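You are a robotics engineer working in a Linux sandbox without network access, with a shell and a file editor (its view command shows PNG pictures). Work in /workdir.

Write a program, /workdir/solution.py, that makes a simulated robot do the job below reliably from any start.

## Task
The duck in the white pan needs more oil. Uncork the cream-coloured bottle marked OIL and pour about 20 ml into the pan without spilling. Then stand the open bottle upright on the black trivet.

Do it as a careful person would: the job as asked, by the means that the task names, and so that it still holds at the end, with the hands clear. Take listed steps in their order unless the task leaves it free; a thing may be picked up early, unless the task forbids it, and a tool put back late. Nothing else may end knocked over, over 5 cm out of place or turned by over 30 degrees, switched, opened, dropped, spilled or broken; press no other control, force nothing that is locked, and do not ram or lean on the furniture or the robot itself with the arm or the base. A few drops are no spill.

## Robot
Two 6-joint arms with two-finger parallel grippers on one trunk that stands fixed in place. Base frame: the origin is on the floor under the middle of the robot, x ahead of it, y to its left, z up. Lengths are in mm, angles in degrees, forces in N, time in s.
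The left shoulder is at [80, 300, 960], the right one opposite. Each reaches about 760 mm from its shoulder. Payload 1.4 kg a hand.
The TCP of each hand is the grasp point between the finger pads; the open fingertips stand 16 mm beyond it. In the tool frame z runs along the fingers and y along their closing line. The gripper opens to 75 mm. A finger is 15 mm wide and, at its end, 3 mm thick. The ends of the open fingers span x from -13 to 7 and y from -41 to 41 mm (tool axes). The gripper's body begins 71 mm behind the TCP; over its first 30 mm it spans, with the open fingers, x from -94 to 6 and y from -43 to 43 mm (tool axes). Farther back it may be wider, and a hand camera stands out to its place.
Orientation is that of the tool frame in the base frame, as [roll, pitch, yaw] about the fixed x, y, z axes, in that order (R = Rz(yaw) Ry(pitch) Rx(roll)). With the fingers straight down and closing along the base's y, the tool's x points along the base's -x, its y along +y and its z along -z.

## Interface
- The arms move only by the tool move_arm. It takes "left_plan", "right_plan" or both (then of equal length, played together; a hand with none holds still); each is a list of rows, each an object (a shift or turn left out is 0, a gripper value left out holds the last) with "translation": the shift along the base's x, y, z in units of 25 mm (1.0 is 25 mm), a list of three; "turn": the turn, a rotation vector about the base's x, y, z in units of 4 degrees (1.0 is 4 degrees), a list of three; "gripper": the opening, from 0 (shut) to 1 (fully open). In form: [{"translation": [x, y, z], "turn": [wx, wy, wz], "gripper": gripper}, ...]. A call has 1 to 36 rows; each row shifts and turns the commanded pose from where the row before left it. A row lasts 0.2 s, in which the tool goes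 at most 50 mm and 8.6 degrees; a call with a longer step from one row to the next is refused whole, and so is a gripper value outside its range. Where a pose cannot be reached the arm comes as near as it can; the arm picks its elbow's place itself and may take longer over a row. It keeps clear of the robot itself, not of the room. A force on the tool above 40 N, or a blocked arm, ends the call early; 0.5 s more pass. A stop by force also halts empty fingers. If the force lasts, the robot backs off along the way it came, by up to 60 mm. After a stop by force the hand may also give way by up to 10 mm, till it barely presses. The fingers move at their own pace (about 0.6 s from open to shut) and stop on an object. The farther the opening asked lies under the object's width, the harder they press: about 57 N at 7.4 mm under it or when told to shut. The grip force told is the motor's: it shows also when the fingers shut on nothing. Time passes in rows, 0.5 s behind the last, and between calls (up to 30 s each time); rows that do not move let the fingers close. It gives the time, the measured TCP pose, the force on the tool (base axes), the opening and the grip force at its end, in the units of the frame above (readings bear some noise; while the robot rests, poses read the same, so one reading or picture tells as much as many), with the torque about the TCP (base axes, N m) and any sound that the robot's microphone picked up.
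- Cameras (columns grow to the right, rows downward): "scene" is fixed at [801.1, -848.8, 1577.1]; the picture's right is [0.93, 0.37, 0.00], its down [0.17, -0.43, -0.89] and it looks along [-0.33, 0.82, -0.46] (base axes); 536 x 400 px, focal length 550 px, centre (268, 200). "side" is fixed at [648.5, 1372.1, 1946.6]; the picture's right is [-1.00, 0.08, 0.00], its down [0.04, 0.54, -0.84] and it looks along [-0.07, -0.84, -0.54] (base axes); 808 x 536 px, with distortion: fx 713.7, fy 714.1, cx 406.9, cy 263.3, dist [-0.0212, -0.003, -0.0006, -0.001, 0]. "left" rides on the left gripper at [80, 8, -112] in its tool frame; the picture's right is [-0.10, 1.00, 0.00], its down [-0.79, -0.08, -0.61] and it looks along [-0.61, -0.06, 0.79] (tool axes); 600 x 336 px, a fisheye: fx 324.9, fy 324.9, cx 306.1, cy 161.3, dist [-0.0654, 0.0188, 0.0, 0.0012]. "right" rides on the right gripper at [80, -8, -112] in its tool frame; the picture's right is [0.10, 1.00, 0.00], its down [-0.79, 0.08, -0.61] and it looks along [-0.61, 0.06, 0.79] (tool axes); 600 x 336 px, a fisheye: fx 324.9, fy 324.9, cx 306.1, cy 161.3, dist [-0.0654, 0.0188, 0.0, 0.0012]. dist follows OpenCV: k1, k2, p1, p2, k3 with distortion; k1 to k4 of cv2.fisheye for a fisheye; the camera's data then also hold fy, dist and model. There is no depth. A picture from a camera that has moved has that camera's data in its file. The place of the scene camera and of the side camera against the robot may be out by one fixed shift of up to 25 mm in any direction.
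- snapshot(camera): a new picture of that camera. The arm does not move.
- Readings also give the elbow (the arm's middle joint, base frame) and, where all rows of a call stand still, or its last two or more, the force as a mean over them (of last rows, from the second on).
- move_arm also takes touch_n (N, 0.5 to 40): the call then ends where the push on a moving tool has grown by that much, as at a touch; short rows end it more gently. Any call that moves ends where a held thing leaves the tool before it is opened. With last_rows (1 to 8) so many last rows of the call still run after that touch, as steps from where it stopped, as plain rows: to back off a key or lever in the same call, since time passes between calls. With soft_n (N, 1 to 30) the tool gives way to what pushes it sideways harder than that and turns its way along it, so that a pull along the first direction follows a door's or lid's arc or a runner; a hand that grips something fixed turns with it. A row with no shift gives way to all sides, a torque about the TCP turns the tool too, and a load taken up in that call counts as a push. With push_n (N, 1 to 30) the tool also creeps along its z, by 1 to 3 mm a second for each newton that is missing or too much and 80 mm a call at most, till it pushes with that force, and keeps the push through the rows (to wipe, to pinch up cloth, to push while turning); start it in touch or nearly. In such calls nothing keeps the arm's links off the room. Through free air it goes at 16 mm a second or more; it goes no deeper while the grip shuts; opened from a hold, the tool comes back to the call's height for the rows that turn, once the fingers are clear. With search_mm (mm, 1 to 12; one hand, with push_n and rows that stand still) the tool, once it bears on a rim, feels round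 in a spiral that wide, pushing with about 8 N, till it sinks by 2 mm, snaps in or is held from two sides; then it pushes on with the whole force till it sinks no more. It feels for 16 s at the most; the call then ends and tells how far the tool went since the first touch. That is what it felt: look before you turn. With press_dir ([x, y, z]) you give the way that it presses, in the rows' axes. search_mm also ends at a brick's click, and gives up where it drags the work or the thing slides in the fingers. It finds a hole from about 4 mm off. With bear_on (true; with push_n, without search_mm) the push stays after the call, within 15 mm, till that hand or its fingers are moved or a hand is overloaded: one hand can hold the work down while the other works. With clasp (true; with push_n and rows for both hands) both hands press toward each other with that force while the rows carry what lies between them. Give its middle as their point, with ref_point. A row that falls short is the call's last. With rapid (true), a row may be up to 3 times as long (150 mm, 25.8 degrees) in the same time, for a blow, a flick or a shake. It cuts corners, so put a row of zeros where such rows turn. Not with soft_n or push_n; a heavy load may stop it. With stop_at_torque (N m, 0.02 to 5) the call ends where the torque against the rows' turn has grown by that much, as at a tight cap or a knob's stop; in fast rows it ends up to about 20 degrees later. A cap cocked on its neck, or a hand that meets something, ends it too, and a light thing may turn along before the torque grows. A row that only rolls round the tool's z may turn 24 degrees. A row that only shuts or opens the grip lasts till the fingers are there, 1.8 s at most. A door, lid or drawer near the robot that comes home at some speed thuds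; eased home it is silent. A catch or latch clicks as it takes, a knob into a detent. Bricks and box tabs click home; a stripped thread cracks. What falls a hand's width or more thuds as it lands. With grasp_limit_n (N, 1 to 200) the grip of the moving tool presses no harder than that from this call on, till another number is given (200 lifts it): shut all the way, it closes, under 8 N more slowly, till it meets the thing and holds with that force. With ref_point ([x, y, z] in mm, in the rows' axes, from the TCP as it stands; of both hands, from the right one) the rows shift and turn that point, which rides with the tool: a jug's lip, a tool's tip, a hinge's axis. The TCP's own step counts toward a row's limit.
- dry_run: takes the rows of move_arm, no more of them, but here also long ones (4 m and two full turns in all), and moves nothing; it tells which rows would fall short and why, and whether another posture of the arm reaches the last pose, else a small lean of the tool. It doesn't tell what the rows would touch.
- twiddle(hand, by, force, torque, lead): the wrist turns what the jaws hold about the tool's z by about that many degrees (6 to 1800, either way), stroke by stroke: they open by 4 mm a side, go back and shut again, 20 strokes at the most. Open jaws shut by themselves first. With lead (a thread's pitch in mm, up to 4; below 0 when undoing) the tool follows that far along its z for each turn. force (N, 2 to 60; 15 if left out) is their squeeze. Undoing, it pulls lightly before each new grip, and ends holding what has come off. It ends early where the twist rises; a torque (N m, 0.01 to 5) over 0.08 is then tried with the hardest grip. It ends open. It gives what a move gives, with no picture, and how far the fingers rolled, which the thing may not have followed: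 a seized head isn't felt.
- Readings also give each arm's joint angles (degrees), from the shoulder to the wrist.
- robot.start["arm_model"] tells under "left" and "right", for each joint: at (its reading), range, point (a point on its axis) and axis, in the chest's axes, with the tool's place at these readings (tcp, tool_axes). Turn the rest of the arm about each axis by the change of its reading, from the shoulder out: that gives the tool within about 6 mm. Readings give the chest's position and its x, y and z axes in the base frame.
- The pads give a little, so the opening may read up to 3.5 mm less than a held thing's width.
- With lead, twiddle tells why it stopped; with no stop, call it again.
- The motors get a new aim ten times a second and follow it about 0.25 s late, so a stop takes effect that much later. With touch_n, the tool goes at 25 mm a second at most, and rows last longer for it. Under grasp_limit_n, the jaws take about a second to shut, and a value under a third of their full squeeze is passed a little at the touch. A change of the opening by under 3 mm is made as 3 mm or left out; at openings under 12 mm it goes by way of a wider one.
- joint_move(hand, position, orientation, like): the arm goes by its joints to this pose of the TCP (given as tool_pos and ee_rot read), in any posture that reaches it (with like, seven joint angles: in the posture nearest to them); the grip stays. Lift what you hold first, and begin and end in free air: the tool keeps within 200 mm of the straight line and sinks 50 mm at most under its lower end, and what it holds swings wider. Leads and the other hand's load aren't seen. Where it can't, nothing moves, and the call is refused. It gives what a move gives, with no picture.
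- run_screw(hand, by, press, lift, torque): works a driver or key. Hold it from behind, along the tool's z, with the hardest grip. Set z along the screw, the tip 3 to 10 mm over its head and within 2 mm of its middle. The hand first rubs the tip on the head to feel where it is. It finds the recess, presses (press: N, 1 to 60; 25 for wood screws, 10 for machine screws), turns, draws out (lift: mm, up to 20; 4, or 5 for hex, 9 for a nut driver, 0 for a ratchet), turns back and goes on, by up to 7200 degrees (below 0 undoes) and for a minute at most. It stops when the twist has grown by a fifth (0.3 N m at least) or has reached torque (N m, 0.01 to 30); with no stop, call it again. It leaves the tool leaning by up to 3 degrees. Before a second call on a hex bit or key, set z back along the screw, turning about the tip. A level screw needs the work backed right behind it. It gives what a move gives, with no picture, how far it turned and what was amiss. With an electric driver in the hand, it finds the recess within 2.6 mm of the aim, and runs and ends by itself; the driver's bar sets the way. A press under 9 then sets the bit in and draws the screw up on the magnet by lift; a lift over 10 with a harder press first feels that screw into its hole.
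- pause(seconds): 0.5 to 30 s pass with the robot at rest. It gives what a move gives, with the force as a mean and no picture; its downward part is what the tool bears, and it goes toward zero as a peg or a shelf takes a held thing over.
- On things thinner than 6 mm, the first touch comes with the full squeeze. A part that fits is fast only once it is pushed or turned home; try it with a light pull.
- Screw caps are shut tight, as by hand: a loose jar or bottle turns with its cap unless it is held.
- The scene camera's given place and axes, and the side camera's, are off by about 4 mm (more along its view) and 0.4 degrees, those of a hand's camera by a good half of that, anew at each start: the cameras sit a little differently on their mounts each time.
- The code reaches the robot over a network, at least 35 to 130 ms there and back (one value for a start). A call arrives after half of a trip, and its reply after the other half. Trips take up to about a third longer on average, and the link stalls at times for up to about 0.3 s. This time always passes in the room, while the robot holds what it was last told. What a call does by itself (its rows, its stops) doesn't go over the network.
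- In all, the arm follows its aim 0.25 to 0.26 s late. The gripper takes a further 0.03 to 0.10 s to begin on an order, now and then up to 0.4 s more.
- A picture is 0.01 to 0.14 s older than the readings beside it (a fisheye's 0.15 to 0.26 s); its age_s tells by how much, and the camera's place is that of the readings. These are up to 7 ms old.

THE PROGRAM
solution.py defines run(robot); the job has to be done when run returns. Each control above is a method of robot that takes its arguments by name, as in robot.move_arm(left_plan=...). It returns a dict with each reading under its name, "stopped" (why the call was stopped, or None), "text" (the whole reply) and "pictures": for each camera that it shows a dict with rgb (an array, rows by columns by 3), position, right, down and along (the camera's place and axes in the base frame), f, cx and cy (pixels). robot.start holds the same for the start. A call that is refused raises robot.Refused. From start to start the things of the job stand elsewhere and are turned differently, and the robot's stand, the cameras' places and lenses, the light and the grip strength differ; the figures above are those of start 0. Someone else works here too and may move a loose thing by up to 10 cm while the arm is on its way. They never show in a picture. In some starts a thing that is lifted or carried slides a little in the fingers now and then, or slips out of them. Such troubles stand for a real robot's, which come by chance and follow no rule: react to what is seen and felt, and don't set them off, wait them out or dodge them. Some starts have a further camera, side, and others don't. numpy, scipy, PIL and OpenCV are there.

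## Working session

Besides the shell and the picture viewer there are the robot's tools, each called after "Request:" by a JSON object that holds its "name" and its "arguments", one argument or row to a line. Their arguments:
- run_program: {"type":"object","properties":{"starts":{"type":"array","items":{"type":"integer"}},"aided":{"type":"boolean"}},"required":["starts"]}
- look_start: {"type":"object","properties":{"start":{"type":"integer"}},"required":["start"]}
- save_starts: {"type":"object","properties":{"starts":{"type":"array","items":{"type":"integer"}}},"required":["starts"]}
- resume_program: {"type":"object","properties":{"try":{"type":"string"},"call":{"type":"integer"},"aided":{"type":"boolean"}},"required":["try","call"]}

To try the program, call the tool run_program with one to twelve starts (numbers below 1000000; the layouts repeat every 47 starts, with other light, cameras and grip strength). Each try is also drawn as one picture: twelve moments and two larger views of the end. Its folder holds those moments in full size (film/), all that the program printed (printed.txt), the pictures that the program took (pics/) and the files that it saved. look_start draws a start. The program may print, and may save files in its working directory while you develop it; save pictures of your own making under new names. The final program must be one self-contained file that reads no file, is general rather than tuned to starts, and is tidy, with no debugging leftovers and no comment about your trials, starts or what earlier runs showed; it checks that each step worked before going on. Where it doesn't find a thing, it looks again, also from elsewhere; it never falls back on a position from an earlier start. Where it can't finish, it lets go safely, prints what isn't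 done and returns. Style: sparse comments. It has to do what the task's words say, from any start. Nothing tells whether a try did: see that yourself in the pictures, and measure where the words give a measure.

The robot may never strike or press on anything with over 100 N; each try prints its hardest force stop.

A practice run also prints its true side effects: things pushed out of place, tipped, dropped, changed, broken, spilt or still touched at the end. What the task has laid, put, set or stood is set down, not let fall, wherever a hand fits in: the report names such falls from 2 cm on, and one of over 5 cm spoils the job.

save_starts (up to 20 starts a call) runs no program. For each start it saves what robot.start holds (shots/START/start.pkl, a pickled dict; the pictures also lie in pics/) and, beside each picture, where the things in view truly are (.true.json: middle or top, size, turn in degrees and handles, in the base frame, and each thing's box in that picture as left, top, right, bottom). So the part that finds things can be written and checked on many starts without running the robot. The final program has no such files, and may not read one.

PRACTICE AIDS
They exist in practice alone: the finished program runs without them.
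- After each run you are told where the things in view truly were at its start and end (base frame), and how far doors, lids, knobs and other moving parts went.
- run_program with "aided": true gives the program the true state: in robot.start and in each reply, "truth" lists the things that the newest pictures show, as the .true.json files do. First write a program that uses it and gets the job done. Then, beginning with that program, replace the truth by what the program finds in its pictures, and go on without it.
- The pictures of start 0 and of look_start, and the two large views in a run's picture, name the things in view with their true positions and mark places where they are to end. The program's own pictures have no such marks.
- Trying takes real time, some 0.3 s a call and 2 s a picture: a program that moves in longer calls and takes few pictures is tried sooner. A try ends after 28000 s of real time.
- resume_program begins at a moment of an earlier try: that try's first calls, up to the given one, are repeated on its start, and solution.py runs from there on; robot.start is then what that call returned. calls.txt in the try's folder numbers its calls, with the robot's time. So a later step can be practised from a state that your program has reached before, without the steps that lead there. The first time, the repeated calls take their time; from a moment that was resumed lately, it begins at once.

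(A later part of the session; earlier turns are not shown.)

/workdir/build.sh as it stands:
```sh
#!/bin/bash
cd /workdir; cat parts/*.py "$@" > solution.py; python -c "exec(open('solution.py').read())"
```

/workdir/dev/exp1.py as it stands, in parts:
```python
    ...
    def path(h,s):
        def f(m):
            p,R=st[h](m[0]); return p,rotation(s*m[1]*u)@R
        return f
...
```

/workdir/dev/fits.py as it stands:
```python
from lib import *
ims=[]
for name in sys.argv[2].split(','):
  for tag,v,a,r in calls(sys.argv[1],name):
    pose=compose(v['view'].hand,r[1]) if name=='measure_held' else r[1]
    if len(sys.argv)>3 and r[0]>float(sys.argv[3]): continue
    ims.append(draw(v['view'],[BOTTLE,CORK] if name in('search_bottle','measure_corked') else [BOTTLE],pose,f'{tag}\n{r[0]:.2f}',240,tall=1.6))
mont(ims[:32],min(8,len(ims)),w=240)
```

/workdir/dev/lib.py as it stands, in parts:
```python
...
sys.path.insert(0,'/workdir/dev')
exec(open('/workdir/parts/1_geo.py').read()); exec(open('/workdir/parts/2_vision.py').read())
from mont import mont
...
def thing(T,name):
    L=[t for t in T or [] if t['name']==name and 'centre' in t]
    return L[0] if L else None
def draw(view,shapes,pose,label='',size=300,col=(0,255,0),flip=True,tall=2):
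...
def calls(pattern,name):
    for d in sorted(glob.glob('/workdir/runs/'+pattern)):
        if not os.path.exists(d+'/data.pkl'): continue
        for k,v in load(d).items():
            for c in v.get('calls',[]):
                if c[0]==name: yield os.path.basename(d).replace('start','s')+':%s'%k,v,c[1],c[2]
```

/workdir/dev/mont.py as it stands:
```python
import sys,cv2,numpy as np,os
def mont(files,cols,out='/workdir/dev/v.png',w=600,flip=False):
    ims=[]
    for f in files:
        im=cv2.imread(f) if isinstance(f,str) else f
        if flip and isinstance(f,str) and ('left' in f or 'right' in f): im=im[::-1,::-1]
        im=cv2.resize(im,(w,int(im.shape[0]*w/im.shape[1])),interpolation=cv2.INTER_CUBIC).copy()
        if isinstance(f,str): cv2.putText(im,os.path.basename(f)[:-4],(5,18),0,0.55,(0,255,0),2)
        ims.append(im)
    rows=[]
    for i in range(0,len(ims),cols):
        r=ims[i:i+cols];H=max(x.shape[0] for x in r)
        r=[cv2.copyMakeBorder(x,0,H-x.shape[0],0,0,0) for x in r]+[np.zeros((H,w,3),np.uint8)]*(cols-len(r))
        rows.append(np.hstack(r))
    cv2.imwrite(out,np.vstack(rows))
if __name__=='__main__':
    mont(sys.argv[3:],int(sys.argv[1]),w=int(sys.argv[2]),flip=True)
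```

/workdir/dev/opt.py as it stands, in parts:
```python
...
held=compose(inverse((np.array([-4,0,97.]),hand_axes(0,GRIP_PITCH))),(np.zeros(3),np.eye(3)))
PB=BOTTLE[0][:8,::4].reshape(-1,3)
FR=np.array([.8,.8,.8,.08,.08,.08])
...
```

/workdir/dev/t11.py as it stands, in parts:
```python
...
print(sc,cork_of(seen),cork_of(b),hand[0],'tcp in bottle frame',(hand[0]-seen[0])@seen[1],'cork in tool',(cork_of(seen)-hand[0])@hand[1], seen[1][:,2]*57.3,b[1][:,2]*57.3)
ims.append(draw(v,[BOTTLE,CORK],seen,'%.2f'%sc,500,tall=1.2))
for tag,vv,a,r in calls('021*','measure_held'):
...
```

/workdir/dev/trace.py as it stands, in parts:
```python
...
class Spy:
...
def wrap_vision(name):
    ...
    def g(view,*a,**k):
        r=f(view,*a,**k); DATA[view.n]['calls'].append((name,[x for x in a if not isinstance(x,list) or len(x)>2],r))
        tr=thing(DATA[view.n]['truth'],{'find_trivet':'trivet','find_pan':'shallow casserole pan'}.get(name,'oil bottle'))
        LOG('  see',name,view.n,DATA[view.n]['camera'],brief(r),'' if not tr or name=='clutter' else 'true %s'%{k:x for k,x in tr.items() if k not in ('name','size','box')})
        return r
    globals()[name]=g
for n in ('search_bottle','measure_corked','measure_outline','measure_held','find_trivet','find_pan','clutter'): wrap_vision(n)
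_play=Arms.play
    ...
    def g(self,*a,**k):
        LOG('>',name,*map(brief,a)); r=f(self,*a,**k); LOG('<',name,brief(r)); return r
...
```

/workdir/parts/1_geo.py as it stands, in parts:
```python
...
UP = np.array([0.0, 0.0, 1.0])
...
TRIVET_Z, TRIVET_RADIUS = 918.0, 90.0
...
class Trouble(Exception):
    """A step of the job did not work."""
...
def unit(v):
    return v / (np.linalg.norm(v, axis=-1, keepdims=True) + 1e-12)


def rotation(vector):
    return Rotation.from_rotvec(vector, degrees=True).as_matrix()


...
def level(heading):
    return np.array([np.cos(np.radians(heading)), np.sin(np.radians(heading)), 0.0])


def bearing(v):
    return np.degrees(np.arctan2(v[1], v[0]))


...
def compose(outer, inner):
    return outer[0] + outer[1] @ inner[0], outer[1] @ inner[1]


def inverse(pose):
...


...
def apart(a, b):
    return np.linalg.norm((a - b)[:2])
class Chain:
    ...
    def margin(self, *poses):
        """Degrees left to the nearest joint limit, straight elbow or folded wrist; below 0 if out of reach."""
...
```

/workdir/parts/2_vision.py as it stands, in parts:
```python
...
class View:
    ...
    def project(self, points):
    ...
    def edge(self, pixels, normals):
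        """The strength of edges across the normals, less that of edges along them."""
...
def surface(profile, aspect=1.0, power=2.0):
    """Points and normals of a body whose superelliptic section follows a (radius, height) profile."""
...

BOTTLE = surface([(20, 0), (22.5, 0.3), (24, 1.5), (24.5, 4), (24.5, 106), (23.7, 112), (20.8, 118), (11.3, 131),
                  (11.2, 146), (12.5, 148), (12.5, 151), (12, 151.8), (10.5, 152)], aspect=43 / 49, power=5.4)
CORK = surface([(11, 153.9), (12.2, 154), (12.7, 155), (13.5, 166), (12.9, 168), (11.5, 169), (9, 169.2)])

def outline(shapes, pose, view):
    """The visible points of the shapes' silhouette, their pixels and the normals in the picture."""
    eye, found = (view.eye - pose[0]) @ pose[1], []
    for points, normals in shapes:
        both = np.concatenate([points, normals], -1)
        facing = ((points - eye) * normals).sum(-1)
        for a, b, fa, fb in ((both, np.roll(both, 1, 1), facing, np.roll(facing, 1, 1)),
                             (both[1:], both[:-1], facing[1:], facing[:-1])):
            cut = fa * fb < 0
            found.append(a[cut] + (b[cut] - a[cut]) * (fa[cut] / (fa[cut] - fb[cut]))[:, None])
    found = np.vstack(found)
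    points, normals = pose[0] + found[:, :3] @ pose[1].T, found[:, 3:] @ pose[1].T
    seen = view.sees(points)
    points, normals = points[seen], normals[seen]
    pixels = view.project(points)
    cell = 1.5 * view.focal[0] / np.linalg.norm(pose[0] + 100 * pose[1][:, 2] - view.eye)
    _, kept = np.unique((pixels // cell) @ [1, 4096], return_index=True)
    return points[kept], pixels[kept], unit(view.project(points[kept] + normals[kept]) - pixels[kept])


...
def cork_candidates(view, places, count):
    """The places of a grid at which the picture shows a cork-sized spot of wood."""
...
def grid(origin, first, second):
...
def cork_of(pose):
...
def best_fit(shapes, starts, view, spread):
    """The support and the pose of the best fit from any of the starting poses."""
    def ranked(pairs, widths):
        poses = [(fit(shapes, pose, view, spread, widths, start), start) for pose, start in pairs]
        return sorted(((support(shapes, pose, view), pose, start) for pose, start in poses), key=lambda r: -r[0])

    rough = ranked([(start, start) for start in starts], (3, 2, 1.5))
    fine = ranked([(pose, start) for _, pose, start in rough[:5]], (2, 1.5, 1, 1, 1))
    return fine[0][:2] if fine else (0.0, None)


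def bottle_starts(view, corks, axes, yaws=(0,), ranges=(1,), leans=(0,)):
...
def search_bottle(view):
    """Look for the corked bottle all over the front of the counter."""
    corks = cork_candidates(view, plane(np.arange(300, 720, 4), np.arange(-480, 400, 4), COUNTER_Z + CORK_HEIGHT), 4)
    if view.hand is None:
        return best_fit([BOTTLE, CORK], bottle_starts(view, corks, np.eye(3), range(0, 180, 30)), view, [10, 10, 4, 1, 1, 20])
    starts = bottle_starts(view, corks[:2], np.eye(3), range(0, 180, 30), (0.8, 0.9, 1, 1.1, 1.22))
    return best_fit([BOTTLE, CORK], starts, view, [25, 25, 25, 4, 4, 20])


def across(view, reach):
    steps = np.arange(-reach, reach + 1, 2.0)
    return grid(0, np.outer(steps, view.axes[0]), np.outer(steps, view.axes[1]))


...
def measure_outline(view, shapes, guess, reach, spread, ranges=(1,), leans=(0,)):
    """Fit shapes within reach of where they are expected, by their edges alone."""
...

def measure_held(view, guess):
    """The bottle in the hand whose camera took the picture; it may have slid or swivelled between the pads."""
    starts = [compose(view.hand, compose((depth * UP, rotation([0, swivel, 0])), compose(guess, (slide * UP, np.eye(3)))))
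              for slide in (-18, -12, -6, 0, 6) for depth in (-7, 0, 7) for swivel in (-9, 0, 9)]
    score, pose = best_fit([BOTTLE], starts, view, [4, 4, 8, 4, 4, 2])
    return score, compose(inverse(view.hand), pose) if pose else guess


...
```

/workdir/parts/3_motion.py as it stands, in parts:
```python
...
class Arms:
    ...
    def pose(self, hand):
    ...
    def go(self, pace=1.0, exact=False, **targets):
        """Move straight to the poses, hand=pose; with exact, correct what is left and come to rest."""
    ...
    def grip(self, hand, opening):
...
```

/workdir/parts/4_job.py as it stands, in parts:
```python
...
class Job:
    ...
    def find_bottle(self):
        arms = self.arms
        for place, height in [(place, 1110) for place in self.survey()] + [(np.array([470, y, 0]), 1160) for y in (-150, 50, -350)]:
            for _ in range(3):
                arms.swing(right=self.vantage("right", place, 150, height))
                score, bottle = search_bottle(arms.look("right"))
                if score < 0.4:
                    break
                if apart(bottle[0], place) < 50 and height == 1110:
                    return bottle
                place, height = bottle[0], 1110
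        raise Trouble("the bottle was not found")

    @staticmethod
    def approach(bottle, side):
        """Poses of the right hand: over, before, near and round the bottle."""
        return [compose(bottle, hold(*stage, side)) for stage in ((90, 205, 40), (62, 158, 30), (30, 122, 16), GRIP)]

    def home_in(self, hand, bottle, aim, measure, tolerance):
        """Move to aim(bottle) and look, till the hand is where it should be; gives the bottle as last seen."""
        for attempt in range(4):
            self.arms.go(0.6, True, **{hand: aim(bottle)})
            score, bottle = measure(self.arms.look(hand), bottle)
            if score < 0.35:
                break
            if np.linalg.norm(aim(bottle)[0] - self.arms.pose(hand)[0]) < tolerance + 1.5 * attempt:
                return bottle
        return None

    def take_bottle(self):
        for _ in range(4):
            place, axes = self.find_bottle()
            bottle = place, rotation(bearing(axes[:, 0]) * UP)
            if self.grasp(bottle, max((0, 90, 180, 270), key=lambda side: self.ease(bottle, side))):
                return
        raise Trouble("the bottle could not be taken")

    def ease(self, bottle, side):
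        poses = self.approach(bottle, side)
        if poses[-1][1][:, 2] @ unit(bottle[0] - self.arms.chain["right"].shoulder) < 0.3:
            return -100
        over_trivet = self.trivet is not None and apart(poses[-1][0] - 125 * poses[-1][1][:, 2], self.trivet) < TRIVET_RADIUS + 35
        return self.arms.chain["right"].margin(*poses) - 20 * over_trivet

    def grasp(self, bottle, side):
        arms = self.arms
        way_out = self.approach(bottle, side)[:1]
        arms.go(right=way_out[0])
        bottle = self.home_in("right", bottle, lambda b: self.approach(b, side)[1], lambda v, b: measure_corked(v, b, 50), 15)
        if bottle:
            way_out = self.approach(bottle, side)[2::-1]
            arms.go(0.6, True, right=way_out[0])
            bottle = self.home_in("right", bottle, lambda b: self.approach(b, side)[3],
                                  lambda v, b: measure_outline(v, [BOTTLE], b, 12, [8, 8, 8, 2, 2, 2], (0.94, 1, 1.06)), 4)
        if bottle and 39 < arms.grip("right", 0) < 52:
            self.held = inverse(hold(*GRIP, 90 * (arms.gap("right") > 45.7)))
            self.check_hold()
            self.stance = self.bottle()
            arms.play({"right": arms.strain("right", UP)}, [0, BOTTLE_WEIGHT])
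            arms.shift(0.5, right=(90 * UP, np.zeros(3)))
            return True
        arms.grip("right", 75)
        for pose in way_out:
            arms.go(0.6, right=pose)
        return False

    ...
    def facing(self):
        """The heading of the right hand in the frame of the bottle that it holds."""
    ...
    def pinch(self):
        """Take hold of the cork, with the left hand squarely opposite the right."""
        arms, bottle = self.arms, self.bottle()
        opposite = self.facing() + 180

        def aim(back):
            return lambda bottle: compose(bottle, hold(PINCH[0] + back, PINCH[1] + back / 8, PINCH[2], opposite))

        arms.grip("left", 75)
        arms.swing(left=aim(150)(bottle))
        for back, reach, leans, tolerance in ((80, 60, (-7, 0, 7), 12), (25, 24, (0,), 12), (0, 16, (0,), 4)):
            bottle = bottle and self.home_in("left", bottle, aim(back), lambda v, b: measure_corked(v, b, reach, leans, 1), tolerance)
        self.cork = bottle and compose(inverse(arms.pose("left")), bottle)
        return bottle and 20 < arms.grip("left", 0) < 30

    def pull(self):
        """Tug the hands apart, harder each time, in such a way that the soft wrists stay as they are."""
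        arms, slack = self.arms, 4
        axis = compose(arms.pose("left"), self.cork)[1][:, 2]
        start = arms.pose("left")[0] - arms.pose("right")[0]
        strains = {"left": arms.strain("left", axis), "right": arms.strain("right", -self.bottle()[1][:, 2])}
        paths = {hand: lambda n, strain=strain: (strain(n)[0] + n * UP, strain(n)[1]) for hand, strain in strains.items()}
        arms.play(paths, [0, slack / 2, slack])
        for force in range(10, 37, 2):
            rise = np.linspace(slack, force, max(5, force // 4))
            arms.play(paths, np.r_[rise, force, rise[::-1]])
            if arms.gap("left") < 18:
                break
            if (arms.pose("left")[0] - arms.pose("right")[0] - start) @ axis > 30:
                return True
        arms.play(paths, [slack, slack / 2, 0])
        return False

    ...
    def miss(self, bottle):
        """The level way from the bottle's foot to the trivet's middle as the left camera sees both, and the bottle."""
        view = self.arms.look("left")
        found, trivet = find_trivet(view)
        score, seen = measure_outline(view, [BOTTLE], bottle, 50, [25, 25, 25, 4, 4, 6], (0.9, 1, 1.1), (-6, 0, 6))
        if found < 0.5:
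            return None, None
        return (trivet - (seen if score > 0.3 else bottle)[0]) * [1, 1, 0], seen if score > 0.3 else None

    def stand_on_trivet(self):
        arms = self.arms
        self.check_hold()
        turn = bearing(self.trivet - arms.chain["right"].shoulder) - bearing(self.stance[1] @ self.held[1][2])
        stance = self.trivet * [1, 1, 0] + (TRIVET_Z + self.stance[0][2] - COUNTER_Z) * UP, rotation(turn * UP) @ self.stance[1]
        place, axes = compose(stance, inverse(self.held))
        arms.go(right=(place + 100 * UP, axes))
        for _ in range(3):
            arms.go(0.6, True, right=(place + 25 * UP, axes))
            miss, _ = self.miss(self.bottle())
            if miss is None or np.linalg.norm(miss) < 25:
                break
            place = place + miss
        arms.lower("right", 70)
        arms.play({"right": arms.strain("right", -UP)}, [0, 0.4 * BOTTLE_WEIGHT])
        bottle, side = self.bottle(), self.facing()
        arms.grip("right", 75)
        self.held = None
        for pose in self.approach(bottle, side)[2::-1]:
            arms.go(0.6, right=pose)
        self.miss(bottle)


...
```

```bash
cd /workdir && for s in 4 5; do echo == $s; sed -n '/> grasp/,/> pinch/p' runs/023_start$s/log.txt | grep -E 'see|grip' | cut -c1-150;  sed -n '/> pinch/,/< pinch/p' runs/023_start$s/log.txt | head -24 | cut -c1-150; done; python dev/fits.py '023_start[458]' measure_corked
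```

```text
== 4
   9.0   see measure_corked 3 right (0.416 <[452.4 -69.6 906.4] z[0.3 0.6] h-17>) true {'centre': [451.0, -75.0, 976.0], 'yaw': 77.0, 'tilt': 0, 'foot
  13.4   see measure_outline 4 right (0.521 <[457.6 -61.2 915.5] z[-1.3  1.1] h-16>) true {'centre': [451.0, -75.0, 976.0], 'yaw': 77.0, 'tilt': 0, 'f
  15.9   see measure_outline 5 right (0.501 <[457.9 -59.2 916.1] z[-1.9 -1.5] h-16>) true {'centre': [451.0, -75.0, 976.0], 'yaw': 77.0, 'tilt': 0, 'f
  15.9 > grip right 0
  17.2 < grip 42.700
  17.2   see measure_held 6 right (0.451 <[108.6  -1.1  12.8] z[-56.3  -0.7] h175>) true {'centre': [453.0, -75.0, 976.0], 'yaw': 77.0, 'tilt': 1, 'fo
  24.4   see measure_held 7 right (0.522 <[109.8  -0.6  13.3] z[-56.1  -1.3] h174>) true {'centre': [437.0, -136.0, 1088.0], 'yaw': 94.0, 'tilt': 27, 
  24.4 > pinch
  24.4 > grip left 75
  25.7 < grip 75.100
  30.3      left 20/1 [ 399.9   50.5 1148.2] head -73 pitch 23.5 gap 75.1 F [1.9, -0.1, 0.3] q [ 24.  -3.  91.  36.  46. -48.]
  30.3 > home_in left <[ 469.4 -150.2 1025.8] z[-21.7  14.5] h92>   12
  32.1      left 6/1 [ 395.6  -21.7 1162.2] head -74 pitch 22.8 gap 75.1 F [-1.4, 1.3, -2.1] q [ 34.   4.  83.  33.  54. -42.]
  33.0      left 2/1 [ 400.1  -22.3 1162.7] head -74 pitch 22.8 gap 75.1 F [-3.6, 2.7, -3.4] q [ 34.   4.  82.  33.  54. -42.]
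  33.0   see measure_corked 8 left (0.556 <[ 462.  -159.3 1017.9] z[-18.   17.5] h92>) true {'centre': [437.0, -136.0, 1088.0], 'yaw': 94.0, 'tilt': 2
  34.6      left 4/1 [ 406.1  -20.8 1158.4] head -76 pitch 20.8 gap 75.1 F [0.0, -0.5, 2.1] q [ 32.   5.  83.  29.  50. -38.]
  35.6      left 2/1 [ 405.6  -22.7 1151.6] head -77 pitch 21.1 gap 75.1 F [0.5, -0.7, 2.4] q [ 32.   6.  84.  29.  49. -38.]
  35.6   see measure_corked 9 left (0.539 <[ 462.9 -153.9 1016.3] z[-18.2  16.4] h92>) true {'centre': [437.0, -136.0, 1088.0], 'yaw': 94.0, 'tilt': 2
  35.6 < home_in <[ 462.9 -153.9 1016.3] z[-18.2  16.4] h92>
  35.6 > home_in left <[ 462.9 -153.9 1016.3] z[-18.2  16.4] h92>   12
  37.4      left 5/1 [ 408.4  -73.1 1159.8] head -77 pitch 22.0 gap 75.1 F [-2.7, 3.1, -3.3] q [ 38.  14.  72.  32.  55. -35.]
  38.4      left 2/1 [ 408.3  -73.9 1164. ] head -76 pitch 22.4 gap 75.1 F [-2.1, 2.9, -3.3] q [ 39.  14.  70.  33.  56. -35.]
  38.4   see measure_corked 10 left (0.419 <[ 454.3 -145.2 1012.2] z[-16.4  12.4] h93>) true {'centre': [437.0, -136.0, 1088.0], 'yaw': 94.0, 'tilt': 
  38.4 < home_in <[ 454.3 -145.2 1012.2] z[-16.4  12.4] h93>
  38.4 > home_in left <[ 454.3 -145.2 1012.2] z[-16.4  12.4] h93>   4
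  39.9      left 4/1 [ 406.6 -100.8 1169.3] head -76 pitch 26.7 gap 75.1 F [-4.7, 5.4, -4.9] q [ 43.  23.  53.  45.  60. -34.]
  39.9   see measure_corked 11 left (0.300 <[ 450.5 -112.9 1007.9] z[-16.3   7.3] h95>) true {'centre': [437.0, -136.0, 1088.0], 'yaw': 94.0, 'tilt': 
  39.9 < home_in None
  39.9 < pinch None
  39.9 > pinch
  39.9 > grip left 75
== 5
   8.8   see measure_corked 3 right (0.680 <[ 499.3 -129.9  908.1] z[ 5.1 -1.7] h61>) true {'centre': [514.0, -132.0, 976.0], 'yaw': 63.0, 'tilt': 0, 
  14.1   see measure_outline 4 right (0.625 <[ 498.3 -128.5  904.9] z[ 4.6 -4.2] h61>) true {'centre': [514.0, -132.0, 976.0], 'yaw': 63.0, 'tilt': 0,
  16.5   see measure_outline 5 right (0.610 <[ 499.5 -130.9  904.2] z[ 4.5 -4.5] h61>) true {'centre': [514.0, -132.0, 976.0], 'yaw': 63.0, 'tilt': 0,
  16.5 > grip right 0
  18.4 < grip 42.800
  18.4   see measure_held 6 right (0.612 <[95.3 -2.2 22.8] z[-56.2   0.2] h-180>) true {'centre': [514.0, -132.0, 976.0], 'yaw': 63.0, 'tilt': 0, 'foo
  25.9   see measure_held 7 right (0.577 <[94.3 -2.5 20.8] z[-56.5  -0. ] h-178>) true {'centre': [439.0, -108.0, 1100.0], 'yaw': 92.0, 'tilt': 35, 'f
  25.9 > pinch
  25.9 > grip left 75
  27.1 < grip 75.100
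  31.9      left 21/1 [ 390.7   68.3 1148. ] head -73 pitch 21.5 gap 75.1 F [1.5, 0.1, -0.5] q [ 21.  -7.  96.  34.  42. -49.]
  31.9 > home_in left <[ 464.8 -135.3 1036.5] z[-22.9  16.2] h90>   12
  33.7      left 6/1 [ 389.4    0.2 1167.9] head -74 pitch 20.4 gap 75.1 F [-2.2, 2.5, -2.4] q [ 32.  -2.  89.  30.  51. -42.]
  34.6      left 2/1 [ 394.2   -3.3 1170.3] head -73 pitch 20.1 gap 75.1 F [-0.9, 0.6, -0.5] q [ 32.  -1.  87.  29.  52. -42.]
  35.6      left 2/1 [ 394.3   -2.8 1169.2] head -73 pitch 20.4 gap 75.1 F [1.0, 0.6, 1.3] q [ 32.  -1.  87.  29.  52. -41.]
  36.5      left 2/1 [ 392.9   -1.1 1166. ] head -74 pitch 21.1 gap 75.1 F [-1.6, 0.2, -0.9] q [ 32.  -0.  87.  30.  52. -42.]
  36.5   see measure_corked 8 left (0.359 <[ 469.2 -114.6  996.5] z[-20.5   7.8] h93>) true {'centre': [439.0, -108.0, 1100.0], 'yaw': 92.0, 'tilt': 3
  38.3      left 5/1 [ 398.7   -3.5 1146.8] head -71 pitch 29.4 gap 75.1 F [-3.4, 2.2, -3.1] q [ 34.   5.  80.  41.  58. -44.]
  38.3   see measure_corked 9 left (0.415 <[ 472.5  -92.9 1003.5] z[-23.1   8.1] h92>) true {'centre': [439.0, -108.0, 1100.0], 'yaw': 92.0, 'tilt': 3
  39.8      left 4/1 [ 398.1   16.1 1148.6] head -70 pitch 29.3 gap 75.1 F [2.9, -2.8, 2.8] q [ 32.   2.  83.  41.  58. -47.]
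  40.8      left 2/1 [ 396.1   18.7 1150.1] head -70 pitch 28.5 gap 75.1 F [1.3, -2.0, 1.9] q [ 32.   0.  84.  40.  57. -47.]
  40.8   see measure_corked 10 left (0.342 <[ 479.  -100.5 1000.2] z[-24.    5.2] h93>) true {'centre': [439.0, -108.0, 1100.0], 'yaw': 92.0, 'tilt': 
  40.8 < home_in None
  40.8 < pinch None
  40.8 > pinch
  40.8 > grip left 75
  42.2 < grip 75.100
  43.6      left 4/1 [ 388.7   65.9 1155.5] head -73 pitch 21.2 gap 75.1 F [2.8, -2.2, 2.3] q [ 21.  -8.  95.  34.  43. -49.]
  43.6 > home_in left <[ 464.8 -134.4 1035.4] z[-23.   15.4] h90>   12
  45.4      left 6/1 [ 390.3   -0.5 1168.2] head -73 pitch 21.1 gap 75.1 F [-2.8, 1.8, -3.2] q [ 32.  -1.  87.  31.  52. -42.]
  46.3      left 2/1 [ 391.6   -3.1 1167.6] head -73 pitch 21.5 gap 75.1 F [-2.1, 2.2, -2.7] q [ 33.  -1.  87.  31.  53. -42.]
```

View /workdir/dev/v.png

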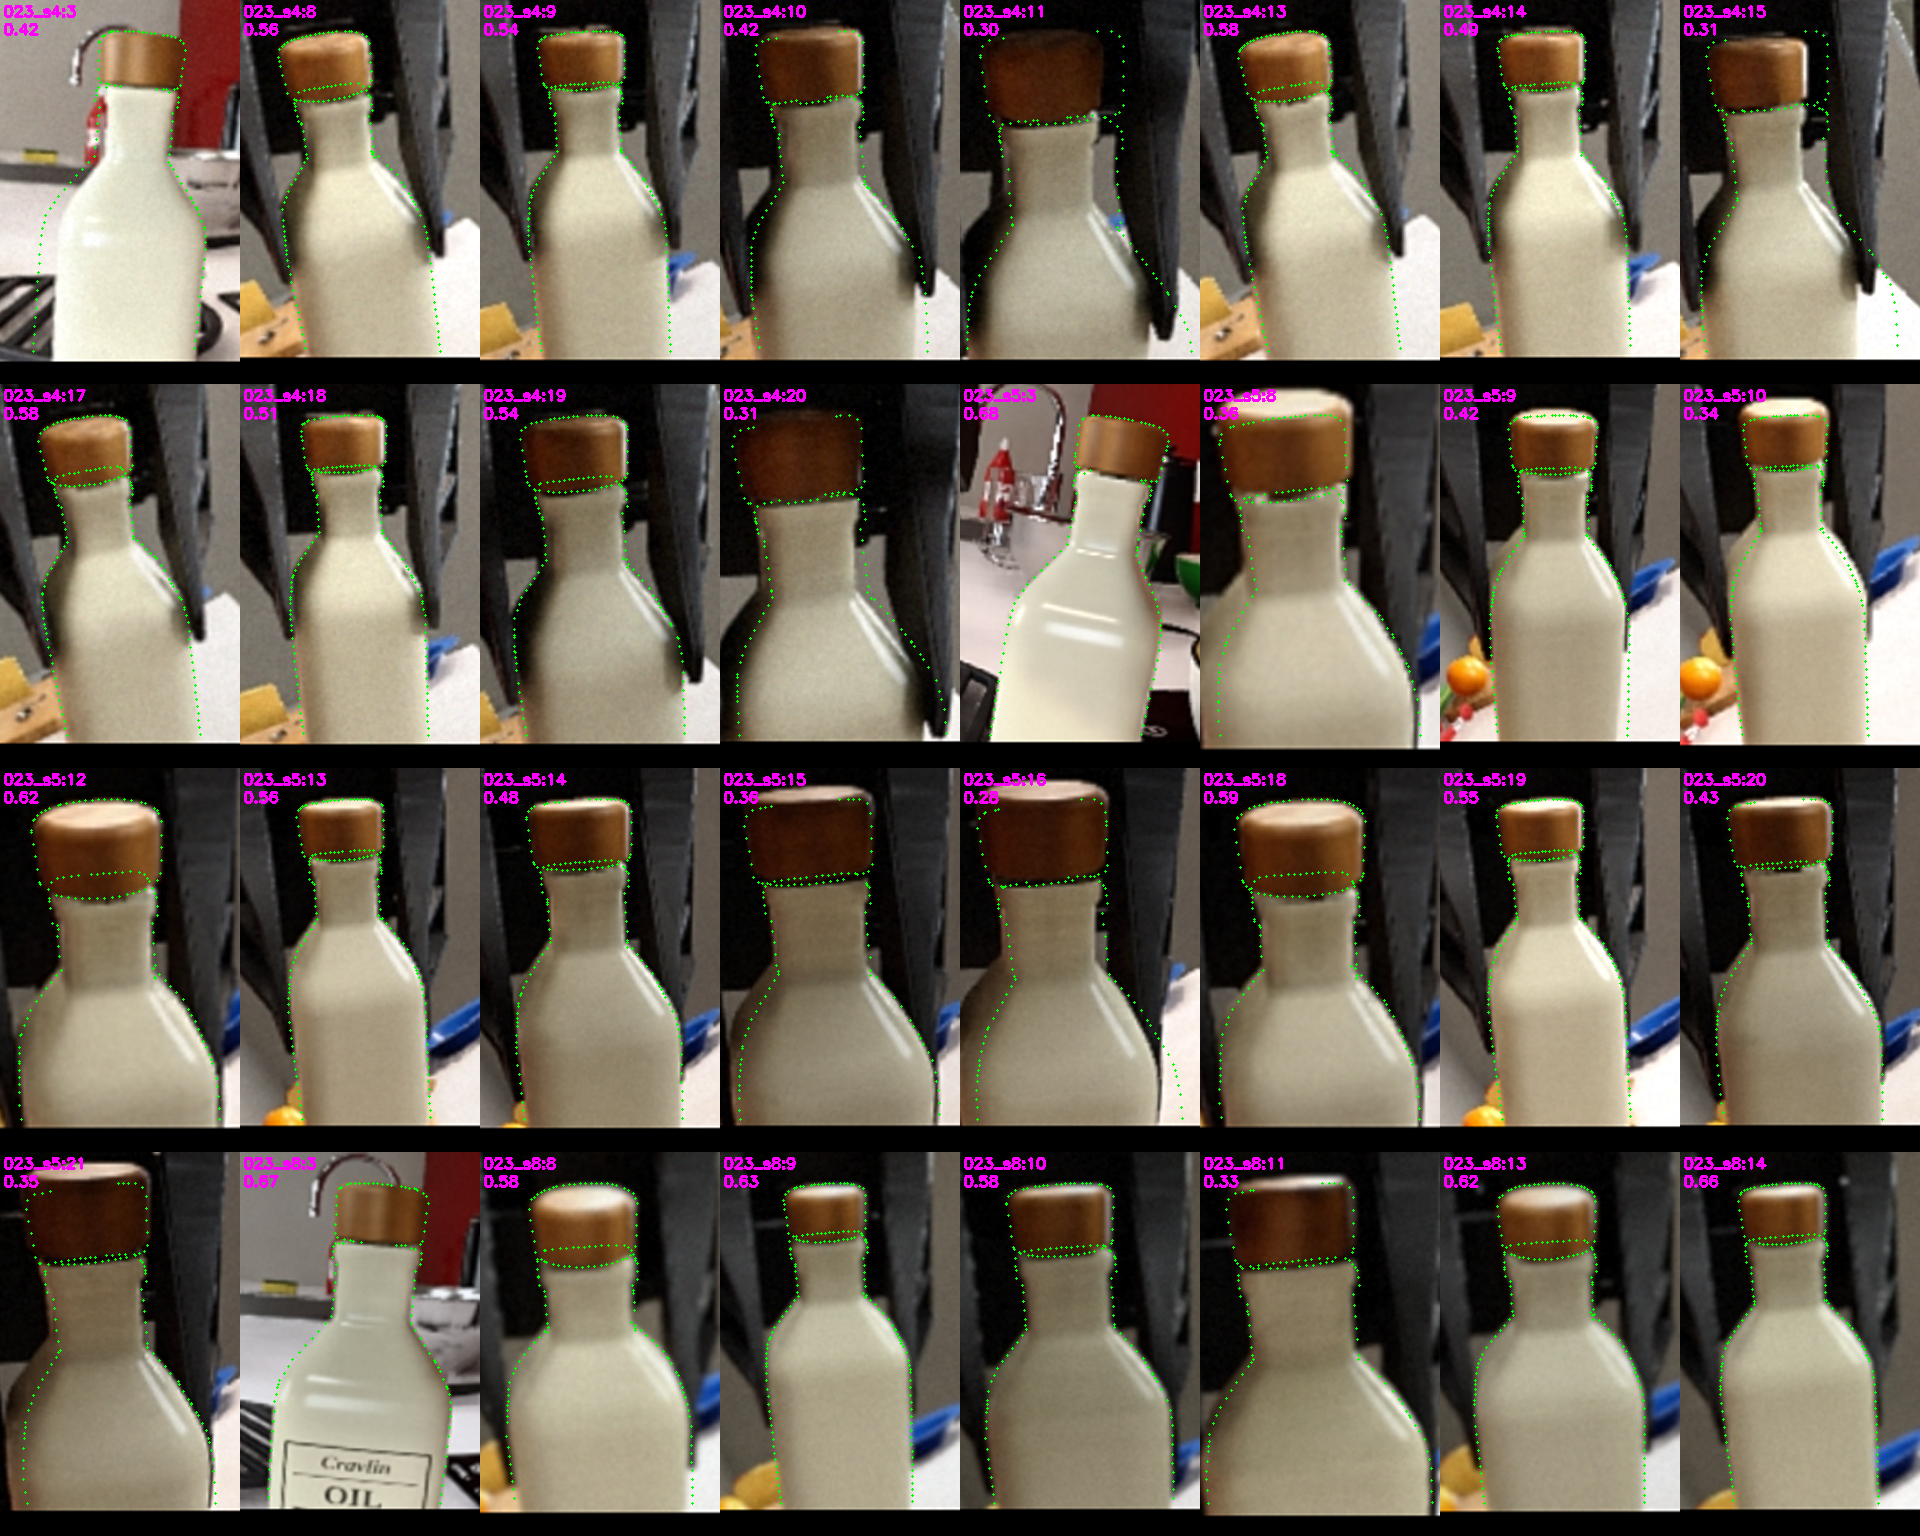

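```bash
cd /workdir && python - <<'EOF'
p='parts/2_vision.py'; s=open(p).read()
old=s[s.index("BOTTLE = surface("):s.index("def outline")]
new='''PROFILE = [(20, 0), (22.5, 0.3), (24, 1.5), (24.5, 4), (24.5, 106), (23.7, 112), (20.8, 118), (11.3, 131),
           (11.2, 146), (12.5, 148), (12.5, 151), (12, 151.8), (10.5, 152)]
BOTTLE = [surface(PROFILE, 43 / 49, 5.4)]
CORKED = [surface(PROFILE[:-2], 43 / 49, 5.4),
          surface([(11, 153.9), (12.2, 154), (12.7, 155), (13.5, 166), (12.9, 168), (11.5, 169), (9, 169.2)])]


'''
s=s.replace(old,new).replace("[BOTTLE, CORK]","CORKED").replace("[BOTTLE]","BOTTLE")
old=s[s.index("def across(view, reach):"):s.index("def measure_held")]
new='''def across(view, reach, step):
    steps = np.arange(-reach, reach + step / 2, step)
    return grid(0, np.outer(steps, view.axes[0]), np.outer(steps, view.axes[1]))


def snapped(view, shapes, starts, reach, count):
    """The starting poses, shifted across the view to where their silhouettes meet most edges."""
    for place, axes in starts:
        shifts = across(view, reach, 2 * np.linalg.norm(place + 100 * axes[:, 2] - view.eye) / view.focal[0])
        points, _, normals = outline(shapes, (place, axes), view)
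        if len(points) > 20:
            strength = view.edge(view.project(points[::3] + shifts[..., None, :]), normals[::3])
            score = (strength / (strength + 0.03)).mean(-1)
            peaks = score == maximum_filter(score, 5)
            yield from ((place + shift, axes) for shift in shifts[peaks][np.argsort(-score[peaks])[:count]])


def measure_corked(view, guess, reach, yaws=(0,), twist=1):
    """Fit the corked bottle within reach of where it is expected; it may lean otherwise than expected."""
    corks = cork_candidates(view, cork_of(guess) + across(view, reach, 2), 2)
    starts = bottle_starts(view, corks, guess[1], yaws, (0.8, 0.87, 0.94, 1, 1.07, 1.15), (-8, -4, 0, 4, 8))
    return best_fit(CORKED, snapped(view, CORKED, starts, 6, 1), view, [25, 25, 25, 3, 3, twist])


def measure_close(view, shapes, guess):
    """Fit shapes that are nearly where they are expected."""
    starts = bottle_starts(view, [cork_of(guess)], guess[1], (0,), (0.9, 0.95, 1, 1.05, 1.1), (-2, 0, 2))
    return best_fit(shapes, snapped(view, shapes, starts, 14, 2), view, [10, 10, 10, 0.5, 0.5, 0.5])


def measure_open(view, guess):
    starts = bottle_starts(view, [cork_of(guess)], guess[1], (0,), (0.9, 1, 1.1), (-6, 0, 6))
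    return best_fit(BOTTLE, snapped(view, BOTTLE, starts, 55, 2), view, [25, 25, 25, 4, 4, 6])


'''
s=s.replace(old,new)
s=s.replace("for _, pose, start in rough[:5]]","for _, pose, start in rough[:6]]")
open(p,'w').write(s)
EOF
sed -i 's/\[BOTTLE,CORK\]/CORKED/g; s/\[BOTTLE\]/BOTTLE/g; s/BOTTLE\[0\]\[:8/BOTTLE[0][0][:8/' dev/*.py
cat > dev/t14.py <<'EOF'
from lib import *
ims=[];n=0
for tag,v,a,r in calls('02[13]*','measure_corked'):
    vw=v['view']; t=time.time(); g=a[0]
    if v['camera']=='right': q=measure_corked(vw,g,50,(0,90),4); kind='R'
    elif a[1]==60: q=measure_corked(vw,g,60); kind='far'
    elif a[1]==24: q=measure_close(vw,CORKED,g); kind='near'
    else: continue
    if q[1] is None: print(tag,kind,'none'); continue
    tr=thing(v['truth'],'oil bottle')
    print(tag,kind,'%.2f -> %.2f  %.1fs'%(r[0],q[0],time.time()-t),cork_of(q[1]),cork_of(q[1])-cork_of(r[1]),'lean',q[1][1][:2,2]*57.3,'guess',g[1][:2,2]*57.3,'yaw err %.0f'%((bearing(q[1][1][:,0])-tr['yaw']+90)%180-90) if kind=='R' else '')
    if q[0]<0.56: ims.append(draw(vw,CORKED,q[1],f'{tag}\n{kind} {q[0]:.2f}',240,tall=1.6))
mont(ims[:16],min(8,len(ims)),w=240)
EOF
python dev/t14.py
```

```text
021_s0:3 R 0.71 -> 0.72  0.4s [ 425.1 -159.8 1049.2] [-0.7 -0.6 -0. ] lean [ 1.7 -0.8] guess [0. 0.] yaw err -1
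021_s0:4 R 0.73 -> 0.76  0.4s [ 425.2 -159.  1049.8] [-0.2 -0.  -0. ] lean [1.9 0.1] guess [ 1.8 -0.6] yaw err -2
021_s0:7 far 0.58 -> 0.54  0.4s [ 381.9   10.9 1198.2] [ 0.   0.1 -0. ] lean [-4.  23.1] guess [ 1.4 16.5] 
021_s0:8 far 0.61 -> 0.57  0.3s [ 378.1   13.7 1200.6] [ 0.3 -0.9  0.3] lean [-5.1 24.4] guess [-4.4 24. ] 
021_s1:3 R 0.65 -> 0.66  0.4s [ 414.  -131.  1054.6] [-0.7  0.1 -0.1] lean [ 0.6 -0.9] guess [0. 0.] yaw err -0
021_s1:6 far 0.63 -> 0.59  0.2s [ 402.    12.2 1169.2] [ 0.2 -0.3 -0. ] lean [ 3.8 21.9] guess [ 2.  18.6] 
021_s3:3 R 0.71 -> 0.71  0.4s [ 489.7 -132.8 1066. ] [-0.6 -0.4 -0.1] lean [-1.   1.5] guess [0. 0.] yaw err -1
021_s3:6 far 0.65 -> 0.62  0.4s [ 398.   -11.9 1181.4] [-0.2  0.7 -0.1] lean [ 5.4 20.3] guess [ 4.  18.5] 
021_s3:7 far 0.67 -> 0.66  0.4s [ 398.1  -12.2 1182.2] [-0.3  1.  -0.1] lean [ 5.2 20.6] guess [ 5.4 20.4] 
021_s4:3 R 0.72 -> 0.71  0.4s [ 456.7  -76.3 1063.4] [0.1 0.1 0. ] lean [ 1.1 -0.5] guess [0. 0.] yaw err 4
021_s4:6 far 0.62 -> 0.59  0.4s [ 403.3   -6.3 1168.1] [-0.   0.6 -0. ] lean [ 3.2 20.3] guess [ 0.6 18. ] 
021_s4:7 far 0.59 -> 0.57  0.3s [ 404.    -4.9 1168.4] [ 0.2 -1.2  0.3] lean [ 2.3 21.7] guess [ 2.3 21.1] 
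021_s5:3 R 0.61 -> 0.66  0.4s [ 511.8 -134.8 1064.4] [-0.8  0.3  0. ] lean [-1.4 -8.3] guess [0. 0.] yaw err 1
021_s5:4 R 0.68 -> 0.67  0.4s [ 512.6 -135.8 1066.9] [ 0.2 -0.1  0.1] lean [-0.3 -8.4] guess [-0.6 -9.3] yaw err -0
021_s5:7 far 0.59 -> 0.57  0.2s [ 405.2   15.6 1150.1] [ 0.4 -0.9 -0.1] lean [-0.3 15.9] guess [ 1.6 14.5] 
021_s5:8 far 0.60 -> 0.55  0.2s [ 409.6   15.1 1149.6] [ 0.6 -1.9  0.1] lean [-1.5 18.7] guess [-0.4 15.9] 
021_s6:3 R 0.70 -> 0.68  0.4s [ 398.2 -157.2 1076.6] [0.7 0.4 0.1] lean [-1.8  1.1] guess [0. 0.] yaw err 2
021_s6:6 far 0.64 -> 0.63  0.3s [ 406.1   -8.3 1172.9] [ 0.4 -1.5  0.1] lean [ 2.9 19.1] guess [ 1.2 17.3] 
021_s6:7 far 0.64 -> 0.62  0.2s [ 407.4   -6.7 1172.1] [-0.2  0.6 -0.1] lean [ 3.8 18.7] guess [ 3.3 19. ] 
023_s4:3 R 0.42 -> 0.56  0.4s [ 453.2  -69.2 1067.3] [-0.1 -1.4 -0.1] lean [-1.4  0.4] guess [0. 0.] yaw err -2
023_s4:8 far 0.56 -> 0.62  0.2s [ 411.4 -109.5 1162.8] [-0.2  0.5  0.1] lean [-18.1  17.7] guess [-21.7  14.5] 
023_s4:9 far 0.54 -> 0.60  0.2s [ 411.7 -106.2 1162.2] [-0.2  1.6  0.3] lean [-18.   18.9] guess [-18.   17.5] 
023_s4:10 near 0.42 -> 0.63  0.2s [ 407.7 -111.7 1163.7] [-0.5 -1.2  1.2] lean [-18.1  16.5] guess [-18.2  16.4] 
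023_s4:13 far 0.58 -> 0.63  0.2s [ 409.5 -111.8 1163.3] [-0.  -0.1  0.1] lean [-17.8  17.7] guess [-21.6  14.1] 
023_s4:14 far 0.49 -> 0.59  0.2s [ 411.2 -107.2 1162.4] [-0.2  0.4  0.5] lean [-17.8  19.3] guess [-17.7  17.8] 
023_s4:15 near 0.31 -> 0.61  0.2s [ 407.8 -114.  1164.4] [  2.3 -29.6   5.6] lean [-17.9  17. ] guess [-18.   16.8] 
023_s4:17 far 0.58 -> 0.64  0.2s [ 409.1 -110.7 1163.2] [-0.1  0.2  0. ] lean [-18.2  17.1] guess [-21.7  14.1] 
023_s4:18 far 0.51 -> 0.55  0.2s [ 410.5 -107.6 1162.7] [-0.  -1.4  0.7] lean [-18.1  18.8] guess [-18.1  17.3] 
023_s4:19 near 0.54 -> 0.64  0.2s [ 407.3 -110.6 1163.5] [-0.2  1.5 -0.1] lean [-18.2  17.3] guess [-18.5  17.2] 
023_s5:3 R 0.68 -> 0.69  0.4s [ 513.3 -135.  1068.3] [-0.3 -0.5 -0.1] lean [ 4.9 -2.1] guess [0. 0.] yaw err -1
023_s5:8 far 0.36 -> 0.71  0.2s [ 408.   -69.1 1148.2] [-3.7 23.4  2.9] lean [-23.8  15.3] guess [-22.9  16.2] 
023_s5:9 far 0.42 -> 0.65  0.2s [ 407.1  -70.6 1150.1] [-0.4 -0.6  1.1] lean [-24.1  14.1] guess [-20.5   7.8] 
023_s5:10 far 0.34 -> 0.64  0.2s [ 409.   -68.  1148.9] [-2.7 17.8  3.2] lean [-24.   14.4] guess [-23.1   8.1] 
023_s5:12 far 0.62 -> 0.72  0.2s [ 406.8  -69.  1148.1] [ 0.  -1.1  0. ] lean [-23.9  15.3] guess [-23.   15.4] 
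023_s5:13 far 0.56 -> 0.71  0.2s [ 411.4  -68.  1147.2] [-0.1 -0.   0.5] lean [-23.7  16.6] guess [-23.7  14.8] 
023_s5:14 near 0.48 -> 0.66  0.2s [ 408.9  -71.  1150.4] [-0.   0.5  0.4] lean [-23.8  15.2] guess [-23.7  15.2] 
023_s5:18 far 0.59 -> 0.73  0.2s [ 406.7  -69.8 1148.3] [ 0.1 -1.9  0.1] lean [-23.8  15.6] guess [-22.8  15.7] 
023_s5:19 far 0.55 -> 0.71  0.2s [ 410.4  -67.8 1147.6] [-0.1 -0.5  0.6] lean [-23.7  16.8] guess [-23.6  14.8] 
023_s5:20 near 0.43 -> 0.64  0.2s [ 408.6  -71.4 1150.1] [-0.1  0.4  0.5] lean [-23.7  15.3] guess [-23.6  15.2] 
023_s7:3 R 0.66 -> 0.69  0.4s [ 419.8 -185.1 1062.2] [-0.9 -1.2 -0.2] lean [-4.2  2.8] guess [0. 0.] yaw err 3
023_s7:4 R 0.70 -> 0.72  0.4s [ 419.9 -183.7 1065.3] [-0.2 -0.3 -0.1] lean [-3.8  2.4] guess [-3.9  2.5] yaw err 4
023_s7:9 far 0.65 -> 0.73  0.2s [ 407.1  -89.3 1164.6] [-0.1 -0.5  0.1] lean [-17.3  16.8] guess [-22.5  15. ] 
023_s7:10 far 0.59 -> 0.72  0.2s [ 408.7  -87.3 1165.4] [-0.2  0.5  0.2] lean [-17.2  17.8] guess [-17.1  16.8] 
023_s7:11 near 0.48 -> 0.66  0.2s [ 407.4  -90.5 1166.4] [-0.2  0.6  0.4] lean [-17.1  17. ] guess [-17.1  16.9] 
023_s8:3 R 0.67 -> 0.67  0.4s [ 487.3  -30.3 1073.4] [-0.3 -1.2 -0.2] lean [0.2 0.3] guess [0. 0.] yaw err -0
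023_s8:8 far 0.58 -> 0.67  0.2s [ 407.2  -84.4 1163.2] [ 0.1 -2.2  0.3] lean [-24.1  18.6] guess [-23.2  15.2] 
023_s8:9 far 0.63 -> 0.70  0.2s [ 406.8  -83.9 1161.5] [-0.2 -0.3  0.2] lean [-24.  21.] guess [-23.9  18.5] 
023_s8:10 near 0.58 -> 0.65  0.2s [ 405.3  -88.  1163.6] [-0.1 -0.7  0.4] lean [-23.9  20.7] guess [-23.9  20.7] 
023_s8:13 far 0.62 -> 0.67  0.2s [ 404.4  -87.4 1162.8] [-0.1 -0.5  0.1] lean [-24.1  19.3] guess [-23.2  15.6] 
023_s8:14 far 0.66 -> 0.75  0.2s [ 406.4  -83.5 1161.7] [ 0.  -0.6  0.4] lean [-23.9  21.2] guess [-24.   19.7] 
023_s8:15 near 0.56 -> 0.66  0.2s [ 404.8  -88.  1163. ] [-0.1 -0.8  0.4] lean [-23.9  20.8] guess [-24.   20.7] 
```

```bash
cd /workdir && python - <<'EOF'
p='parts/4_job.py'; s=open(p).read()
s=s.replace('''    def approach(bottle, side):
        """Poses of the right hand: over, before, near and round the bottle."""
''','''    def approach(bottle, heading):
        """Poses of the right hand over, before, near and round the bottle, square to the face nearest to heading."""
        side = 90 * round(bearing(level(heading) @ bottle[1]) / 90)
''')
old=s[s.index("    def take_bottle(self):"):s.index("        if bottle and 39 <")]
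new='''    def take_bottle(self):
        for _ in range(4):
            place, axes = self.find_bottle()
            yaw = bearing(axes[:, 0])
            bottle = place, rotation(yaw * UP)
            if self.grasp(bottle, max(yaw + np.arange(0, 360, 90), key=lambda heading: self.ease(bottle, heading))):
                return
        raise Trouble("the bottle could not be taken")

    def ease(self, bottle, heading):
        poses, chain = self.approach(bottle, heading), self.arms.chain["right"]
        if level(heading) @ unit(bottle[0] - chain.shoulder) < 0.3:
            return -100
        over_trivet = self.trivet is not None and apart(bottle[0] - 130 * level(heading), self.trivet) < TRIVET_RADIUS + 35
        return chain.margin(*poses) - 20 * over_trivet

    def grasp(self, bottle, heading):
        arms = self.arms
        way_out = self.approach(bottle, heading)[:1]
        arms.go(right=way_out[0])
        bottle = self.home_in("right", bottle, lambda seen: self.approach(seen, heading)[1],
                              lambda view, guess: measure_corked(view, guess, 50, (0, 90), 4), 15)
        if bottle:
            way_out = self.approach(bottle, heading)[2::-1]
            arms.go(0.6, True, right=way_out[0])
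            bottle = self.home_in("right", bottle, lambda seen: self.approach(seen, heading)[3],
                                  lambda view, guess: measure_close(view, BOTTLE, guess), 4)
'''
s=s.replace(old,new)
old=s[s.index("        for back, reach, leans, tolerance in"):s.index("    def pull(self):")]
new='''        bottle = self.home_in("left", bottle, aim(80), lambda view, guess: measure_corked(view, guess, 60), 12)
        bottle = bottle and self.home_in("left", bottle, aim(25), lambda view, guess: measure_close(view, CORKED, guess), 5)
        if bottle:
            arms.go(0.5, True, left=aim(0)(bottle))
            self.cork = compose(inverse(arms.pose("left")), bottle)
        return bottle and 20 < arms.grip("left", 0) < 30

'''
s=s.replace(old,new)
s=s.replace("measure_outline(view, [BOTTLE], bottle, 50, [25, 25, 25, 4, 4, 6], (0.9, 1, 1.1), (-6, 0, 6))","measure_open(view, bottle)")
s=s.replace('''        bottle, side = self.bottle(), self.facing()
''','''        bottle = self.bottle()
''').replace("self.approach(bottle, side)[2::-1]","self.approach(bottle, bearing(axes[:, 2]))[2::-1]")
s=s.replace("if score < 0.35:\n                break\n            if np.linalg.norm(aim","if score < 0.4:\n                break\n            if np.linalg.norm(aim")
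open(p,'w').write(s)
p='dev/trace.py'; s=open(p).read()
s=s.replace("'measure_outline'","'measure_close','measure_open'")
s=s.replace("'true %s'%{k:x for k,x in tr.items() if k not in ('name','size','box')}","'true %s %s %s'%(tr['centre'],tr['yaw'],tr['tilt'])")
open(p,'w').write(s)
p='dev/fits.py'; s=open(p).read()
s=s.replace("CORKED if name in('search_bottle','measure_corked') else BOTTLE","CORKED if name in('search_bottle','measure_corked') or (name=='measure_close' and v['camera']=='left') else BOTTLE")
open(p,'w').write(s)
EOF
./build.sh dev/trace.py
cat > dev/sum.sh <<'EOF'
#!/bin/bash
for d in /workdir/runs/$1; do
python - $d <<'PY'
import sys,re,os
L=open(sys.argv[1]+'/log.txt').read().split('\n')
out=[]
pull=[re.search(r'left \d+/(\d+)',l).group(1) for l in L if re.search(r'left 1\d/[1-9]\d',l)]
held=[re.search(r'\((\S+) <\[(.*?)\] z\[(.*?)\]',l).groups() for l in L if 'see measure_held' in l]
low=[ '%s:%s'%(m.group(1),m.group(2)) for l in L for m in [re.search(r'see (measure_\w+) \d+ \w+ \((0\.[0-4]\d)',l)] if m]
print(os.path.basename(sys.argv[1]),'grasps',sum('> grasp' in l for l in L),'pinches',sum('> pinch' in l for l in L),'pull',pull[-1:] ,'held',[' '.join('%.0f'%float(x) for x in h[1].split()) for h in held],'low',low)
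for l in L:
    if '!' in l and l.count('heard: pop')==0: print('     ',l[:220])
PY
done
EOF
chmod +x dev/sum.sh
```

```text
(no output)
```

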